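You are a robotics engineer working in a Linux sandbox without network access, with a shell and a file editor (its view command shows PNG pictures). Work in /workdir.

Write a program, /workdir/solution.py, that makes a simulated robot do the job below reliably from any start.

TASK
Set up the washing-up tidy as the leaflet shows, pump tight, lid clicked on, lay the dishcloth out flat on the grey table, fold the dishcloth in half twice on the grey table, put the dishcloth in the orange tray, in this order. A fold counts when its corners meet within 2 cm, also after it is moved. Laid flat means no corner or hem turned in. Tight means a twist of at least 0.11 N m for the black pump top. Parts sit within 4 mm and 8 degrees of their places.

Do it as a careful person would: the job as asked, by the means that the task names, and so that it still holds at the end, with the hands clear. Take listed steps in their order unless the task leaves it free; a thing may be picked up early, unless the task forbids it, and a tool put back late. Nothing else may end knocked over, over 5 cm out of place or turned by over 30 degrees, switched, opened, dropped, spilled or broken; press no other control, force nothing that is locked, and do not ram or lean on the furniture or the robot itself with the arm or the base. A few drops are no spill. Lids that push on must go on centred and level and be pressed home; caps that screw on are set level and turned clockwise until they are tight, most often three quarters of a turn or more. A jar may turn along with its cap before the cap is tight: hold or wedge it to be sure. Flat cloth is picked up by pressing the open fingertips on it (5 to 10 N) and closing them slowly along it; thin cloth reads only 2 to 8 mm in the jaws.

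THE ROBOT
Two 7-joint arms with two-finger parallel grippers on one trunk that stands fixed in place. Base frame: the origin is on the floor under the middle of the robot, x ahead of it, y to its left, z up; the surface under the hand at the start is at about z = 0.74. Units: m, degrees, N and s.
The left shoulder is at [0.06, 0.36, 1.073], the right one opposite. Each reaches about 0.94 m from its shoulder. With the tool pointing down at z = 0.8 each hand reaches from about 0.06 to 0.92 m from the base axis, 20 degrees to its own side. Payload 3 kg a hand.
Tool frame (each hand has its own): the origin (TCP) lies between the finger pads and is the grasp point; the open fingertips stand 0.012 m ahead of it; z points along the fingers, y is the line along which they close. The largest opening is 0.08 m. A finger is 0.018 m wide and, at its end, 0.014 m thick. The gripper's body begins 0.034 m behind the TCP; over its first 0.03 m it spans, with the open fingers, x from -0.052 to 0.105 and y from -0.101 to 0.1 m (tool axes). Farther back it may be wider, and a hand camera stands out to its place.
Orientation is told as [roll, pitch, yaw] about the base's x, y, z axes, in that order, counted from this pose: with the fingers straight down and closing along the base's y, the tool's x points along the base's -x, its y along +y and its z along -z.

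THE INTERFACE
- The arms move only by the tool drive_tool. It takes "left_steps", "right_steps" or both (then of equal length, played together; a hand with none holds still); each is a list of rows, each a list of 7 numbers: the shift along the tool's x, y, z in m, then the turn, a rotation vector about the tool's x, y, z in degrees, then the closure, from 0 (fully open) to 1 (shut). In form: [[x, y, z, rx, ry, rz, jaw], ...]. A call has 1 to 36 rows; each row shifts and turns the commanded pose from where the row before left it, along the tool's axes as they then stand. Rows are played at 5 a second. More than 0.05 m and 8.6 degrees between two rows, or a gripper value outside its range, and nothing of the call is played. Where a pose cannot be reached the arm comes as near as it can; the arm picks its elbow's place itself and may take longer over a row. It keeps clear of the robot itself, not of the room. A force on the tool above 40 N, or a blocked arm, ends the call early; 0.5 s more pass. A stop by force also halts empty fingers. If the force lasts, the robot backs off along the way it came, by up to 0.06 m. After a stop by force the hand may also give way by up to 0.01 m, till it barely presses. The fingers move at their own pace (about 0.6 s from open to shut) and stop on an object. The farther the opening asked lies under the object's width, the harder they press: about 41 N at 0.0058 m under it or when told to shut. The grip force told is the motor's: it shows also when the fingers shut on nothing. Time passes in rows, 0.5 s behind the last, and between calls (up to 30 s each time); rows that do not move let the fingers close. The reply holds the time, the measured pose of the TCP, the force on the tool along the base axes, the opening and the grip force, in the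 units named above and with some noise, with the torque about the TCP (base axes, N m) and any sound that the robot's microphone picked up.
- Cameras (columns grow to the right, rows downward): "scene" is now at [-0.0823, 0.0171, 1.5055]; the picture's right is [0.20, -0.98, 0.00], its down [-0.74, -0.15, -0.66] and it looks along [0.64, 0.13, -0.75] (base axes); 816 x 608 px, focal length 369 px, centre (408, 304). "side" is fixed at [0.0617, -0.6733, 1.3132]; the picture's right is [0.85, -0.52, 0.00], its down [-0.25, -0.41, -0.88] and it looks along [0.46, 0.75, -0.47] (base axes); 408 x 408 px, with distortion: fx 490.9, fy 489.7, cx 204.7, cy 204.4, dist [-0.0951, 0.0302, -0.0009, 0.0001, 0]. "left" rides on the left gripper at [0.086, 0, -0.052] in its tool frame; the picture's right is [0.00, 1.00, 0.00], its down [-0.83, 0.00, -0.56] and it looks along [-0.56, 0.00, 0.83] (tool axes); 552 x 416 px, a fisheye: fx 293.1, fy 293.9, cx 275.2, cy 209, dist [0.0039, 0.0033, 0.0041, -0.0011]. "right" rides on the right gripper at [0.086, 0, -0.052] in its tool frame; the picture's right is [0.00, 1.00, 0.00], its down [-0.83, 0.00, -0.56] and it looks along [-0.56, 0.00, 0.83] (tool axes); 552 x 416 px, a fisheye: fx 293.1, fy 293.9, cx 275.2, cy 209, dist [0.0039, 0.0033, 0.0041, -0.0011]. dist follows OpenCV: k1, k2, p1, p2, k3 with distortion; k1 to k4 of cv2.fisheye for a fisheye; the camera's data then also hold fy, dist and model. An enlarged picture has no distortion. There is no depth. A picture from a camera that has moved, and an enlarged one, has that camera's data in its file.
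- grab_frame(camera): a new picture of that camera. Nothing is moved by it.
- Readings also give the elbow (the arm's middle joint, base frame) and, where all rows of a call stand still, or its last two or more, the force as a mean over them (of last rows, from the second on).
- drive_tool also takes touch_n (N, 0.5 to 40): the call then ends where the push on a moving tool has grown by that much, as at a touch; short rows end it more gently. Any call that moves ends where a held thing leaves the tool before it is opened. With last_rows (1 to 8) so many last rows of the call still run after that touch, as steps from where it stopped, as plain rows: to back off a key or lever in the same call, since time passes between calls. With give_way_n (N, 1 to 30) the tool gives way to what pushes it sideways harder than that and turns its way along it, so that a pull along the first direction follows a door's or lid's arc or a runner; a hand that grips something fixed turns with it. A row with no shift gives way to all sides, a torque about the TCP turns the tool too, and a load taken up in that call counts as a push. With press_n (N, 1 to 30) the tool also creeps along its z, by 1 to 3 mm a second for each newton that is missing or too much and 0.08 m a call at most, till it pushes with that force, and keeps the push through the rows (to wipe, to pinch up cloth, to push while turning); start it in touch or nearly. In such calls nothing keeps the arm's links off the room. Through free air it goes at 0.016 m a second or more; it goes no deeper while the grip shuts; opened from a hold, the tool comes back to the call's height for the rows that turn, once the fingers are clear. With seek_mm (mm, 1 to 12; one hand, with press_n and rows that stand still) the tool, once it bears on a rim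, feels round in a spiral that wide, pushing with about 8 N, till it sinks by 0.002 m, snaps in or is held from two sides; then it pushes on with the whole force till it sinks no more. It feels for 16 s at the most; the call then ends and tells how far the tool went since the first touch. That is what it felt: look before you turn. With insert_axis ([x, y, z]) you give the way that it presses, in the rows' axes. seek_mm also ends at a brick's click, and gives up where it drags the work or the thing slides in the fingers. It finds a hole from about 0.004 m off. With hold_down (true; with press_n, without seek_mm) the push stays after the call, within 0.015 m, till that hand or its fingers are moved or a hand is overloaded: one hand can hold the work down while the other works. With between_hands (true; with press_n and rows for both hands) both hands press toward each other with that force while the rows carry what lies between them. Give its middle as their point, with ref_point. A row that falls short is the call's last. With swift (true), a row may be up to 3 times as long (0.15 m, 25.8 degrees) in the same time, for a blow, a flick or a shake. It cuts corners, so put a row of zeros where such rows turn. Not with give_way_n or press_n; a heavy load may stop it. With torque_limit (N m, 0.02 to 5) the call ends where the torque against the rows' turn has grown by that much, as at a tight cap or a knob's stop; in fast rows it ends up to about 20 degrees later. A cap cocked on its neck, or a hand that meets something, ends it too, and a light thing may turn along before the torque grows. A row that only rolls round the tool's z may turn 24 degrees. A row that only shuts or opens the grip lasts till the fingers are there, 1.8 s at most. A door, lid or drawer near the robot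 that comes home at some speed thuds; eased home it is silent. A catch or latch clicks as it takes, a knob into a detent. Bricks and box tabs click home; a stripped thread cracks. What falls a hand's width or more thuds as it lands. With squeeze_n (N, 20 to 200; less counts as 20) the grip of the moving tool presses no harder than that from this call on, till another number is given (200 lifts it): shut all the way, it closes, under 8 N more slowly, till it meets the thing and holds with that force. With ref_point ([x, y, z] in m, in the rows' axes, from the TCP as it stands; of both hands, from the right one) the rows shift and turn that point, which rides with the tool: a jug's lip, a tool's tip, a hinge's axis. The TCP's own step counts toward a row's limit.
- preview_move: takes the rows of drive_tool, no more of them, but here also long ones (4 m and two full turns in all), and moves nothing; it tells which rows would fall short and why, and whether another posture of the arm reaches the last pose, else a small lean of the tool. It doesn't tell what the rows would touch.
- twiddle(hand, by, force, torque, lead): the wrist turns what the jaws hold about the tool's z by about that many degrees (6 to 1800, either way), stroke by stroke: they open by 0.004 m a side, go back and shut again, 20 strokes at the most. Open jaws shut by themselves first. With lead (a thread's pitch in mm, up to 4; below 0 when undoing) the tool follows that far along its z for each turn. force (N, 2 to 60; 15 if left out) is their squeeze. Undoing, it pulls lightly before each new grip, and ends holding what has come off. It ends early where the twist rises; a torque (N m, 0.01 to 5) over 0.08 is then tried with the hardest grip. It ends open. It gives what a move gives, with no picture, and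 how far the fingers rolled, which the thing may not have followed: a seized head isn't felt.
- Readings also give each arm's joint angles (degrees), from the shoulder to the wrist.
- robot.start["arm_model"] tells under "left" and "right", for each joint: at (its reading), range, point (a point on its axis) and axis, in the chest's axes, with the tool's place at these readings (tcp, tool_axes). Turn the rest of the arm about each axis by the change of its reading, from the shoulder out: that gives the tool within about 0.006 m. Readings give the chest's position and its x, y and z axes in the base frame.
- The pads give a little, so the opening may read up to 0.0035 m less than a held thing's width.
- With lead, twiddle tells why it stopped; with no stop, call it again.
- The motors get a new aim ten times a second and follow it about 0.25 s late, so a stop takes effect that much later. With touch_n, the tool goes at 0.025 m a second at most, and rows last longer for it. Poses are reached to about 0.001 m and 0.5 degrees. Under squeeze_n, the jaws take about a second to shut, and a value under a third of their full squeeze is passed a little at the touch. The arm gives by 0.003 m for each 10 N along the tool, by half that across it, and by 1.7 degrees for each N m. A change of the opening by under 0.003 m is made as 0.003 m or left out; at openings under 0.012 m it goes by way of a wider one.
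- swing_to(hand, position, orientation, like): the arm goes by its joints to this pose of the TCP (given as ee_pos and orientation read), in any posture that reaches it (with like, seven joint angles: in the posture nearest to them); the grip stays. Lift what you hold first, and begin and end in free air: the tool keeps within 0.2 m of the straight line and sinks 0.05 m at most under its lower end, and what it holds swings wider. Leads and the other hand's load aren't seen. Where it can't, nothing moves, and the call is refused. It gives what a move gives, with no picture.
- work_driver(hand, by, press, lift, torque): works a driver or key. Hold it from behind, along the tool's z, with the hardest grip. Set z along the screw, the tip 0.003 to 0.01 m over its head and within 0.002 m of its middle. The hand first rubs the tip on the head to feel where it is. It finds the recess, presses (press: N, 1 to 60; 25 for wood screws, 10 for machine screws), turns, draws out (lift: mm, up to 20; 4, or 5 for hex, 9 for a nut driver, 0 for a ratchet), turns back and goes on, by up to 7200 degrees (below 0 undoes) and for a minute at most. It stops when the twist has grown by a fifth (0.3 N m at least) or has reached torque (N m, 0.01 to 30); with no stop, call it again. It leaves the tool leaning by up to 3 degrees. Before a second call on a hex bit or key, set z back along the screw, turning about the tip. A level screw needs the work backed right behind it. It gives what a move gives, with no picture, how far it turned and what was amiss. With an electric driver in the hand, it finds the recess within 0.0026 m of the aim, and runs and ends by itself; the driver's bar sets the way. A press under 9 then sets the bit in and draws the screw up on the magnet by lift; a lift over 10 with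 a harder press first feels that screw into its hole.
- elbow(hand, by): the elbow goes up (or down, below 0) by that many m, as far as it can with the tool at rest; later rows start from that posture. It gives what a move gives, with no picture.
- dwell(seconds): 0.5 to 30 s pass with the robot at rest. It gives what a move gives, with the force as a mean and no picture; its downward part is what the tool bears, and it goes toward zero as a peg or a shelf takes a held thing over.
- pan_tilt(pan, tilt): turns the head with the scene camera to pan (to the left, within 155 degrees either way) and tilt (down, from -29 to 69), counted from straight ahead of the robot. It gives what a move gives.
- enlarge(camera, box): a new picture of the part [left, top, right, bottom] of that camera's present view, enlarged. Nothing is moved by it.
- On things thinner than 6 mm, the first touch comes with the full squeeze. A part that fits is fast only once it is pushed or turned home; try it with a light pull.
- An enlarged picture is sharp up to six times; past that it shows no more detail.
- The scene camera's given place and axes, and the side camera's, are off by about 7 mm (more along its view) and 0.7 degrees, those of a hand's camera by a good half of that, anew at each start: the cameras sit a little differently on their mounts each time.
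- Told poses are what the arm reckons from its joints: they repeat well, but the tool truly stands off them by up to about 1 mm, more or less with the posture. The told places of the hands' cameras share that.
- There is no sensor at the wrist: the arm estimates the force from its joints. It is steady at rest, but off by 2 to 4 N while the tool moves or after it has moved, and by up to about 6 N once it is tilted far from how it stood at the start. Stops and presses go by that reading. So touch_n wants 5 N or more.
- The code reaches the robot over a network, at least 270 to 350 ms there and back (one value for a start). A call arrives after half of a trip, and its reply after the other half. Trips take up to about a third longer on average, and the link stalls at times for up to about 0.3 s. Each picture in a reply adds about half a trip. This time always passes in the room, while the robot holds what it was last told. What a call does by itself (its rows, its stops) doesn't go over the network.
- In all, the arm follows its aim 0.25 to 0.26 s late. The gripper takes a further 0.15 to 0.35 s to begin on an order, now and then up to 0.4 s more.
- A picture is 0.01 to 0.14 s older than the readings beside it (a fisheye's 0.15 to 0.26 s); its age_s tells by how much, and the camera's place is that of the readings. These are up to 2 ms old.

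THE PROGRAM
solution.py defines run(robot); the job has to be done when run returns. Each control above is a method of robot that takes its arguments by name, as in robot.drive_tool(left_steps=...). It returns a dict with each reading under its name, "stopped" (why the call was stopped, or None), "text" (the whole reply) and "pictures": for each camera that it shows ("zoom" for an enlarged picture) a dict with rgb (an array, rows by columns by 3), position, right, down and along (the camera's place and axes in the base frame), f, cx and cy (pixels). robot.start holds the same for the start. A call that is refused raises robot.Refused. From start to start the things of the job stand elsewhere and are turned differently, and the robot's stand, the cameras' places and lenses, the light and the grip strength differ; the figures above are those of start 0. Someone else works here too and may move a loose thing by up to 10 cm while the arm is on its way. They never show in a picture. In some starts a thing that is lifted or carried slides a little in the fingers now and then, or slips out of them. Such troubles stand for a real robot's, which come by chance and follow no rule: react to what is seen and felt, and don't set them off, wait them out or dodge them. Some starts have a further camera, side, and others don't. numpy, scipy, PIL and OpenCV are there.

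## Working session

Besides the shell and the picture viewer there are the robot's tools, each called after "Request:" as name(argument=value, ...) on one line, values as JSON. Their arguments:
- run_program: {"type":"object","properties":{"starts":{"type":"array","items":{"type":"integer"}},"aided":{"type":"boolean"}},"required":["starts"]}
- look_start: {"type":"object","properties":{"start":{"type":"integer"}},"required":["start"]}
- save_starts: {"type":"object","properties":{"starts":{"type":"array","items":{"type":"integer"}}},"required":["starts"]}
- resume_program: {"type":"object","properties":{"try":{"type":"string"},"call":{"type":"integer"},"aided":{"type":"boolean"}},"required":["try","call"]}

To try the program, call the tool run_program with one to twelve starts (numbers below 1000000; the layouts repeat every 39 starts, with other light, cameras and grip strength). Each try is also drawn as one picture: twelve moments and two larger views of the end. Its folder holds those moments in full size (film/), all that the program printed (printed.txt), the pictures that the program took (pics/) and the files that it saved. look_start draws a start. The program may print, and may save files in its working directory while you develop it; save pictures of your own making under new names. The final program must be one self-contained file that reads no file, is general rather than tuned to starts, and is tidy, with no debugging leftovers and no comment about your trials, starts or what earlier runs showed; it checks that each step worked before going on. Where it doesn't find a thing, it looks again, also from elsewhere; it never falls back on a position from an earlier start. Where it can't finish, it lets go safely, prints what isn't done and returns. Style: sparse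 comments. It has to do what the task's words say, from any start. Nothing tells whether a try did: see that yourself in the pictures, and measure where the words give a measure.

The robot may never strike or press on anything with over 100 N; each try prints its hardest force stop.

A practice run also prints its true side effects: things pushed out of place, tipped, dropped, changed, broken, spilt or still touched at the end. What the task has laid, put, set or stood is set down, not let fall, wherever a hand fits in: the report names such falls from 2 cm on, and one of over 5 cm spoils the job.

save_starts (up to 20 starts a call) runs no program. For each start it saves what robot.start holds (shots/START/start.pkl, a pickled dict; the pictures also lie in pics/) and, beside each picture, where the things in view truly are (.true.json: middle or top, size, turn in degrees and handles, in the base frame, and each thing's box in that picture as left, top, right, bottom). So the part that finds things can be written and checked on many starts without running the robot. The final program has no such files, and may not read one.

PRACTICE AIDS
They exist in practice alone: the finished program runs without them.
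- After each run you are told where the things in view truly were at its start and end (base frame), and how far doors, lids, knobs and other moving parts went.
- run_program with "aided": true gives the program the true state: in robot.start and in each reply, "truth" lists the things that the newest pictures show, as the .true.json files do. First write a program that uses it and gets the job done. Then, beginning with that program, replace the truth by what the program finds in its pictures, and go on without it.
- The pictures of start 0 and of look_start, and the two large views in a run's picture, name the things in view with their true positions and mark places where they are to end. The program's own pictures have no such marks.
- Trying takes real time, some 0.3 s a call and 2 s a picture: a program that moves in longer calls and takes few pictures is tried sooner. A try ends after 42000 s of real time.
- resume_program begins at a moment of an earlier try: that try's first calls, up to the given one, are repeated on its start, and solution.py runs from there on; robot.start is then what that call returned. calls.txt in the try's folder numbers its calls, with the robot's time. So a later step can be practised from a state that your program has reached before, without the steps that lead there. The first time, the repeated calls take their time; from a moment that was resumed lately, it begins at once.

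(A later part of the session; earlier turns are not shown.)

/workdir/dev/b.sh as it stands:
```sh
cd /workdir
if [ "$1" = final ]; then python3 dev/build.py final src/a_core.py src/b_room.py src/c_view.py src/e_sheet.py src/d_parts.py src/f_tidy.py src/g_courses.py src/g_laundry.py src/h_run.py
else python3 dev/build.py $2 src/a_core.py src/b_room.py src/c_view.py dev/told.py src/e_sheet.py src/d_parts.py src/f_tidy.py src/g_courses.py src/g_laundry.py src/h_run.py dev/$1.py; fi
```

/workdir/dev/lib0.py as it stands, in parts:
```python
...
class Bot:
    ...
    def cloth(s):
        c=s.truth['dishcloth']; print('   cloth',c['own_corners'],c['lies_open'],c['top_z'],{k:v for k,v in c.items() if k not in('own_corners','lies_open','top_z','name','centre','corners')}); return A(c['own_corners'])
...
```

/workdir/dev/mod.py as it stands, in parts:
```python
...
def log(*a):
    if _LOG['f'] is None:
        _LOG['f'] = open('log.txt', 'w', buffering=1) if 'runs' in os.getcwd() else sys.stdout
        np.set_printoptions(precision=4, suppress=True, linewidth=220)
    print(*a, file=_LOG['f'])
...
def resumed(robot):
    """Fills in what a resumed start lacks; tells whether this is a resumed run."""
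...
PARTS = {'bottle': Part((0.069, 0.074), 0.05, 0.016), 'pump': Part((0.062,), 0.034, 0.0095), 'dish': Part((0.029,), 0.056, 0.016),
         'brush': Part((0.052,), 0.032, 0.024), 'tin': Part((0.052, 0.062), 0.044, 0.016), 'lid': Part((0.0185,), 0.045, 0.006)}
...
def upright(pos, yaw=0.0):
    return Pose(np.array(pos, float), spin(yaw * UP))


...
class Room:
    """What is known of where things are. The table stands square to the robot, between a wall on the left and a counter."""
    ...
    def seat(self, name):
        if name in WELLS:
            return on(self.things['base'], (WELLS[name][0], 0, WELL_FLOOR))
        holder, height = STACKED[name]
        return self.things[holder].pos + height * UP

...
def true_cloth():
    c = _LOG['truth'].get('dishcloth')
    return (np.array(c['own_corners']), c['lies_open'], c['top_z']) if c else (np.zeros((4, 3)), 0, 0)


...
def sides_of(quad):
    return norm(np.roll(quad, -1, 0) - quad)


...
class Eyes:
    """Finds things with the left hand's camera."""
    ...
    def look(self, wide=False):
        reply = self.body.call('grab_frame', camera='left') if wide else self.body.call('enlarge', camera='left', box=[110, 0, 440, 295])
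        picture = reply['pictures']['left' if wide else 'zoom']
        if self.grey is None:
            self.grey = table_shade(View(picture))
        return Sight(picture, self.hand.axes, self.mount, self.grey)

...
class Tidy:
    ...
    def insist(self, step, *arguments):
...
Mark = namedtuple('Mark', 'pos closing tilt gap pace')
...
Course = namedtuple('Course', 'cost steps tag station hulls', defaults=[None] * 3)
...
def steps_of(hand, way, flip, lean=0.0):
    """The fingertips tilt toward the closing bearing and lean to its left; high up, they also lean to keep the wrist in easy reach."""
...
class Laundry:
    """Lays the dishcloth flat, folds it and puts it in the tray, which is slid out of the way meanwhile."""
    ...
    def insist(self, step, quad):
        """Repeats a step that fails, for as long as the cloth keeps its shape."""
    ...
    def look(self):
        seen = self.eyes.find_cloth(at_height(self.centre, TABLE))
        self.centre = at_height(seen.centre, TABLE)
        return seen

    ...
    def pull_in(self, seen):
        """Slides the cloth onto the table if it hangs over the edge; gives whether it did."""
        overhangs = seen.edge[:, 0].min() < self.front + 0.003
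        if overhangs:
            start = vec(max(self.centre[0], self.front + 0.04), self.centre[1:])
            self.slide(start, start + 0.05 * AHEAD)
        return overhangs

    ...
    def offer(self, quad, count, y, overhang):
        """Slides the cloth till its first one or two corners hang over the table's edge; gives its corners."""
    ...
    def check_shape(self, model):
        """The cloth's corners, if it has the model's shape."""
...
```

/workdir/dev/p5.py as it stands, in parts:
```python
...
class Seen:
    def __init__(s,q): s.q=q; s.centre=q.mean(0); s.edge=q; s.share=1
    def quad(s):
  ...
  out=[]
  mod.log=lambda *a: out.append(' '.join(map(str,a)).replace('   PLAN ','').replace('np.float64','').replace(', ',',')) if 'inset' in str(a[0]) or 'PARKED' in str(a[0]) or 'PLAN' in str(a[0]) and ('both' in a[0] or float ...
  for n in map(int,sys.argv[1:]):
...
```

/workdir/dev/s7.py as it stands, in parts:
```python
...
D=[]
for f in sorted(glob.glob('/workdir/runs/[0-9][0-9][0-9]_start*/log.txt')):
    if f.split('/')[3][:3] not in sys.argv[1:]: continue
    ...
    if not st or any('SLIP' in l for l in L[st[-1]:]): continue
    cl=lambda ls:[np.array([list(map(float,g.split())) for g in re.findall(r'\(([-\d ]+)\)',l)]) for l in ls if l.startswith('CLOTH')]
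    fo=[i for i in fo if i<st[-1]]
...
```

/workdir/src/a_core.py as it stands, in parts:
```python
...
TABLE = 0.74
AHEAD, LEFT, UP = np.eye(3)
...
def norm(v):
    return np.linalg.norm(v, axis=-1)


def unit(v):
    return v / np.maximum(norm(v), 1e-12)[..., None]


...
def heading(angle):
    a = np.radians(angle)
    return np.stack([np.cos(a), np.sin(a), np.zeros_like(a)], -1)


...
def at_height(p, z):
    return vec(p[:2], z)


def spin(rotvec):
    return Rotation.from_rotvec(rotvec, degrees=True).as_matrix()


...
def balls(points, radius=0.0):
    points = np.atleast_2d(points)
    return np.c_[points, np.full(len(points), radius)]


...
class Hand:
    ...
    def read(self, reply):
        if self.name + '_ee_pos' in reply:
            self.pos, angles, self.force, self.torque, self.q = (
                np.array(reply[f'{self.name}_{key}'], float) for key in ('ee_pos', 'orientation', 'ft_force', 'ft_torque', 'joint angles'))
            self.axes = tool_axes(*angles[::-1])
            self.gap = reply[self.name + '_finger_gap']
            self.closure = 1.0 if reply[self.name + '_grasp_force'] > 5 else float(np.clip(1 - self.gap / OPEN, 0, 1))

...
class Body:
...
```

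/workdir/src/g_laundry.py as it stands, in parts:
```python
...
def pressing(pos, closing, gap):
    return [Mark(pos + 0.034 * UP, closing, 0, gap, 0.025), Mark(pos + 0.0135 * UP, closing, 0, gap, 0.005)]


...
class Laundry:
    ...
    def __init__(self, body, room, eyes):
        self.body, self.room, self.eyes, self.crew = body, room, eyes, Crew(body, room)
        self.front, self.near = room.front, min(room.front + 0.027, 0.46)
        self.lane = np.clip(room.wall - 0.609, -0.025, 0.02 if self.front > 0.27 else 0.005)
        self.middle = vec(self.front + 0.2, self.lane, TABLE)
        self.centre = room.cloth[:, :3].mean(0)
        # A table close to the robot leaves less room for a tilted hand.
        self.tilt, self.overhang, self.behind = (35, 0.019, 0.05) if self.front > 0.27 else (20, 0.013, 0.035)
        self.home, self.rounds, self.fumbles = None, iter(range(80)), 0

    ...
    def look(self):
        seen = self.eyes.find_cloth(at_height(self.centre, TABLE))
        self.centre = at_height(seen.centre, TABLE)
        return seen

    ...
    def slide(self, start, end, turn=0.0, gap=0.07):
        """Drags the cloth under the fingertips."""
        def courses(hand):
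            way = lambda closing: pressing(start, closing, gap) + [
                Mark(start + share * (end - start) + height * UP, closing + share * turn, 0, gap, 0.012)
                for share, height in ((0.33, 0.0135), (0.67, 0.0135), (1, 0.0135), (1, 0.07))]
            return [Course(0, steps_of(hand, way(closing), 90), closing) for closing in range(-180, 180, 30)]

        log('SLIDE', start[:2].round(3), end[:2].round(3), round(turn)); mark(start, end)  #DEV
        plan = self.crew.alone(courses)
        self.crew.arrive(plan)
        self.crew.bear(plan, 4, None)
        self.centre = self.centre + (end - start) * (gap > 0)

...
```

View /tmp/v.png

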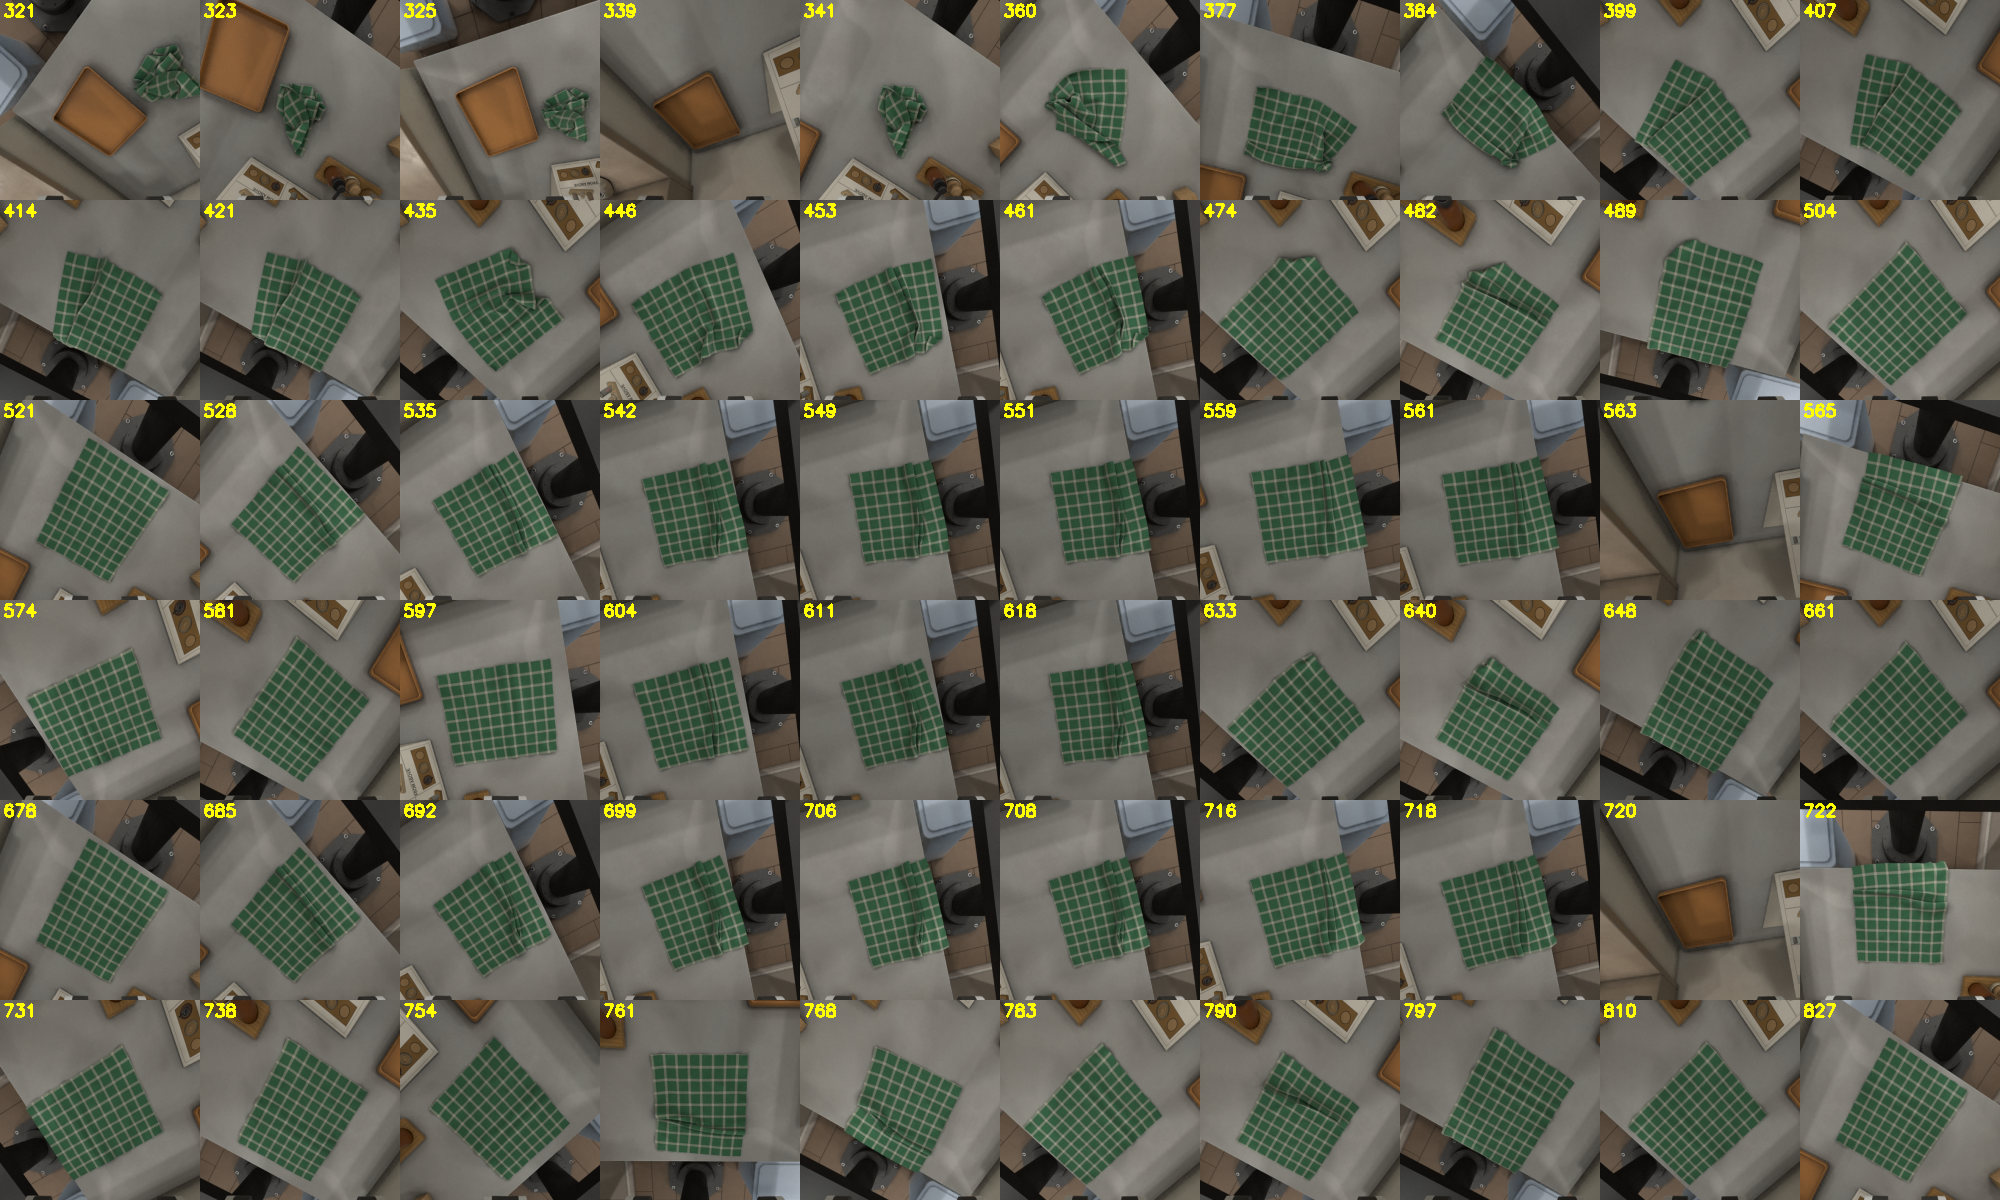

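```bash
cd /workdir && python3 - <<'E'
def sub(path, a, b):
    s=open(path).read(); assert s.count(a)==1,(path,a,s.count(a)); open(path,'w').write(s.replace(a,b))
G='src/g_laundry.py'
sub(G,'''        """Drags the cloth under the fingertips."""
        def courses(hand):
            way = lambda closing: pressing(start, closing, gap) + [
                Mark(start + share * (end - start) + height * UP, closing + share * turn, 0, gap, 0.012)
                for share, height in ((0.33, 0.0135), (0.67, 0.0135), (1, 0.0135), (1, 0.07))]
            return [Course(0, steps_of(hand, way(closing), 90), closing) for closing in range(-180, 180, 30)]
''','''        """Drags the cloth under the fingertips; they bear near its leading edge, since what is pushed ahead of them may buckle."""
        ahead = unit(end - start)
        along, across = ((self.edge - start) @ axis for axis in (ahead, np.cross(UP, ahead)))
        reach = min(along[(along > 0) & (np.abs(across) < 0.045)], default=0) * (gap > 0 and abs(turn) < 30)

        def courses(hand):
            way = lambda arm, closing: pressing(start + arm, closing, gap) + [
                Mark(start + share * (end - start) + spin(share * turn * UP) @ arm + height * UP, closing + share * turn, 0, gap, 0.012)
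                for share, height in ((0.33, 0.0135), (0.67, 0.0135), (1, 0.0135), (1, 0.07))]
            spare = lambda closing: max(reach - 0.055 - 0.042 * abs(heading(closing) @ ahead), 0)
            return [Course(40 * (spare(closing) - lead), steps_of(hand, way(lead * ahead, closing), 90), (closing, round(lead, 3)))
                    for closing in range(-180, 180, 30) for lead in np.unique(np.linspace(0, spare(closing), 3))]
''')
sub(G,"self.centre = at_height(seen.centre, TABLE)\n","self.centre, self.edge = at_height(seen.centre, TABLE), seen.edge\n")
sub(G,"self.centre = room.cloth[:, :3].mean(0)\n","self.centre, self.edge = room.cloth[:, :3].mean(0), None\n")
sub('dev/p5.py',"s.edge=q;","s.edge=np.linspace(q,np.roll(q,1,0),60).reshape(-1,3);")
sub('dev/p5.py',"float(a[0].split()[-1])>4)","float(a[0].split()[-1])>4 or len(a)>1 and type(a[1]) is tuple and np.ndim(a[1][0])==0 and a[1][1]>0)")
E
sh dev/b.sh r_mix mod; cd dev; (timeout 500 python3 p5.py 8 6 | sed -E 's/both [^|]*\|//g; s/inset [0-9]+ \|//g; s/ +/ /g' | cut -c1-300 & timeout 500 python3 p5.py 2 12 | sed -E 's/both [^|]*\|//g; s/inset [0-9]+ \|//g; s/ +/ /g'| cut -c1-300; wait); cd ..
python3 - <<'E'
import glob
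z=sorted(f.split('/')[-1][:3] for f in glob.glob('runs/055_start357/pics/*_zoom.png')); c=[l.split()[0] for l in open('runs/055_start357/calls.txt') if 'enlarge' in l]
print(len(z),len(c),{a:b for a,b in zip(z,c) if a in('521','678','827','482','474')})
E
```

```text
8 0.24 0.60 0.33 t 305 cpu 10 T | left 0.4 (-180,(0.066)) | M | F | left 0.3 (-150,(0.074)) | F | S
8 0.24 0.60 0.275 t 137 cpu 4 T | left 0.4 (-180,(0.038)) | M | W | !!! end
6 0.34 0.55 0.33 t 308 cpu 10 T | right 0.3 (0,(0.066)) | M | F | right 0.2 (-60,(0.089)) | F | S
6 0.34 0.55 0.275 t 146 cpu 4 T | right 0.3 (0,(0.038)) | M | W | !!! end
2 0.29 0.55 0.33 t 300 cpu 12 T | right 0.3 (0,(0.066)) | M | F | right 0.3 (-30,(0.074)) | F | S
2 0.29 0.55 0.275 t 138 cpu 4 T | right 0.3 (0,(0.038)) | M | W | !!! end
12 0.44 0.55 0.33 t 291 cpu 11 T | left 0.3 (-30,(0.072)) | M | F | left 0.2 (-90,(0.11)) | F | S
12 0.44 0.55 0.275 t 138 cpu 4 T | left 0.3 (-30,(0.044)) | M | W | !!! end
77 77 {'474': '425', '482': '432', '521': '469', '678': '621', '827': '766'}
```

```bash
cd /workdir && cat > dev/r_slide.py <<'E'
def run(robot):
    resumed(robot)
    body, room = Body(robot), Room()
    eyes = Eyes(body, room)
    room.front, room.wall = 0.341, 0.549
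    room.things = {'base': upright((0.71, 0.291, TABLE), 88), 'block': upright((0.527, 0.359, TABLE), -111), 'tray': upright((0.891, -0.24, TABLE), 90)}
    for name in PARTS: room.things[name] = upright(room.seat(name)); room.fitted.append(name)
    room.cloth = balls((0.53, -0.02, TABLE), 0.02)
    w = Laundry(body, room, eyes); w.home = upright((0.551, -0.172, TABLE), -82)
    for k in range(3):
        quad = w.offer(w.look().quad(), 2, w.lane, w.overhang); seen = w.look(); print('offered', sides_of(seen.quad()).round(3), round(seen.share, 2))
        if k < 2: w.pull_in(seen); seen = w.look(); print('pulled in', sides_of(seen.quad()).round(3), round(seen.share, 2))
    for step in (w.fold, w.fold):
        quad = np.roll(w.check_shape(w.insist(step, quad)), 1, 0)
    C, op, top = true_cloth(); print('corners apart %.0f mm, open %.2f' % (1000 * norm(C[:, None] - C).max(), op))
E
sh dev/b.sh r_slide
```

```text
(no output)
```

Request:
resume_program(try="055_start357", call=766, aided=true)

```text
start 357: the program ran to its end; ended at 1924 s after 92 calls; force stops 0; side effects: none; picture: runs/056_start357/film.png
truly, at the start (base frame, m): tidy base middle [0.712, 0.293, 0.751], turned 89.0 degrees; brown soap bottle middle [0.718, 0.522, 0.789], turned 74.0 degrees; brush dish middle [0.611, 0.445, 0.754], turned 25.0 degrees; steel tin middle [0.447, 0.201, 0.777], turned -145.0 degrees; round pot brush middle [0.613, 0.196, 0.772], turned -21.0 degrees; black pump top middle [0.418, 0.46, 0.754], turned 96.0 degrees; wooden tin lid middle [0.605, 0.279, 0.748], turned -152.0 degrees; dishcloth middle [0.592, 0.031, 0.759], its own corners [[0.576, 0.046, 0.741], [0.542, -0.019, 0.768], [0.567, -0.038, 0.808], [0.712, 0.112, 0.745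]], 21% lying open; grey table top [0.698, 0.09, 0.74], turned -90.0 degrees; tray top [0.551, -0.172, 0.744], turned -82.0 degrees; pump block middle [0.527, 0.359, 0.768], turned -111.0 degrees; orange tray middle [0.551, -0.172, 0.751], turned -82.0 degrees
truly, at the end (base frame, m): tidy base middle [0.71, 0.291, 0.751], turned 88.0 degrees; brown soap bottle middle [0.707, 0.222, 0.795], turned -161.0 degrees; brush dish middle [0.709, 0.291, 0.76], turned -146.0 degrees; steel tin middle [0.712, 0.363, 0.783], turned -75.0 degrees; round pot brush middle [0.707, 0.291, 0.782], turned -22.0 degrees; black pump top middle [0.715, 0.222, 0.827], turned 87.0 degrees; wooden tin lid middle [0.712, 0.363, 0.823], turned -113.0 degrees; dishcloth middle [0.531, -0.026, 0.745], its own corners [[0.604, 0.046, 0.746], [0.588, 0.06, 0.743], [0.594, 0.055, 0.744], [0.6, 0.049, 0.742]], 27% lying open; grey table top [0.698, 0.09, 0.74], turned -90.0 degrees; tray top [0.889, -0.241, 0.744], turned -90.0 degrees
offered [0.277 0.334 0.273 0.337] 1.02
pulled in [0.274 0.336 0.274 0.338] 1.02
offered [0.276 0.334 0.274 0.337] 1.02
pulled in [0.274 0.336 0.275 0.338] 1.03
offered [0.276 0.334 0.274 0.338] 1.02
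corners apart 21 mm, open 0.27
```

```bash
cd /workdir && grep "SHAPE\|^CLOTH" runs/056_start357/log.txt | tail -7 | cut -c1-190; cd dev; cat > s8.py <<'E'
"""s8.py RUN...: what check_shape saw against the true corner distances."""
import re,glob,sys,numpy as np
rows=[]
for f in sorted(glob.glob('/workdir/runs/[0-9][0-9][0-9]_start*/log.txt')):
    if f.split('/')[3][:3] not in sys.argv[1:]: continue
    for l in open(f):
        if l.startswith('CLOTH'): C=np.array([list(map(float,g.split())) for g in re.findall(r'\(([-\d ]+)\)',l)])
        if l.startswith(('FOLD','STOW')): kind=l[:4]
        if 'SHAPE' in l:
            s,e=(np.array(g.split(),float) for g in re.findall(r'\[([-\d .]+)\]',l)[:2]); D=np.linalg.norm(C[:,None]-C,axis=-1)
            k='S' if kind=='STOW' else 'F1' if s.max()>220 else 'F2'
            rows.append((k,np.sort(D,1)[:,1].max() if k=='F1' else D.max(),f.split('/')[3].replace('start',''),s,e))
for k in ('F1','F2','S'):
    R=sorted([r for r in rows if r[0]==k],key=lambda r:-r[1]); print(k,len(R),'max|err| of those under 13 mm:',np.sort([np.abs(r[4]).max() for r in R if r[1]<13])[-8:])
    for r in R[:9]: print('  %3.0f'%r[1],r[2],r[3].astype(int),r[4].astype(int))
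E
python3 s8.py 044 045 046 052 054 056
```

```text
CLOTH 10 share 1.02 open 1.00 top 7 (657  115  4) (660 -158  7) (327 -166 -1) (324  109 -3) | 273 333 275 333 max 433 
CLOTH 11 share 1.02 open 1.00 top 7 (657  115  4) (660 -158  7) (327 -166 -1) (324  109 -3) | 273 333 275 333 max 433 
CLOTH 12 share 0.52 open 0.51 top 11 (656  116  4) (662 -159  6) (656 -165  7) (662  105 10) | 275 9 270 14 max 281 
   SHAPE sides [279. 166. 276. 169.] errors [ 5. -2.  3.  0.] moved [[4.0, 0.0], [4.0, -4.0], [1.0, -1.0], [4.0, 1.0]] fill 1.01
CLOTH 13 share 0.52 open 0.51 top 9 (320   57  1) (596   54  6) (602   48  7) (331   62  9) | 276 9 271 14 max 282 
CLOTH 14 share 0.27 open 0.27 top 21 (604   46  6) (588   60  3) (594   55  4) (600   49  2) | 21 8 9 6 max 21 
   SHAPE sides [171. 140. 177. 139.] errors [ 4.  1. 11. -1.] moved [[1.0, -2.0], [-2.0, -5.0], [-2.0, -3.0], [0.0, 8.0]] fill 1.01
F1 47 max|err| of those under 13 mm: [5. 5. 5. 5. 5. 5. 6. 7.]
   50 054_320 [273 158 289 188] [ 7  8 16 19]
   15 054_324 [281 166 272 170] [ 8 -1  3  2]
   14 056_357 [279 166 276 169] [ 5 -2  3  0]
   14 045_207 [277 168 273 167] [3 1 4 0]
   14 054_320 [276 171 278 169] [5 4 7 1]
   12 052_273 [278 166 273 167] [ 5 -1  3 -1]
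   11 052_283 [277 166 274 166] [ 3 -1  4 -1]
   10 045_205 [277 167 270 166] [ 3  0  0 -1]
   10 052_281 [277 167 275 169] [ 3 -1  5 -1]
F2 46 max|err| of those under 13 mm: [ 7.  8.  8.  8.  8.  9.  9. 10.]
   26 045_207 [169 141 183 140] [ 1  3 14  2]
   21 056_357 [171 140 177 139] [ 4  1 11 -1]
   18 046_240 [176 133 166 141] [ 8 -6 -1  4]
   17 052_285 [173 139 170 137] [ 5  0  1 -2]
   16 045_202 [172 140 171 139] [4 1 3 0]
   16 054_320 [174 137 168 140] [ 4 -2 -3  0]
   16 054_277 [171 139 171 137] [ 3  0  2 -2]
   15 046_242 [172 137 167 141] [ 5 -2 -2  3]
   14 045_203 [174 135 169 133] [ 6 -4  1 -8]
S 44 max|err| of those under 13 mm: [ 4.  4.  4.  4.  5.  6.  8. 10.]
   29 045_207 [139 167 137 182] [-1 -2 -4  0]
   20 052_285 [137 170 137 168] [-1 -2 -2 -4]
   19 052_281 [138 171 135 171] [ 4 -2 -4  0]
   18 054_320 [140 168 141 173] [-3 -3  2  1]
   18 045_202 [137 167 138 171] [-4  1 -2 -3]
   17 052_286 [139 167 137 176] [-1 -1 -1 -3]
   17 045_204 [140 170 139 178] [ 0  0 -2 -3]
   17 046_252 [140 168 136 174] [-3 -4 -5 -2]
   17 054_277 [138 167 137 172] [-1 -2 -3 -1]
```

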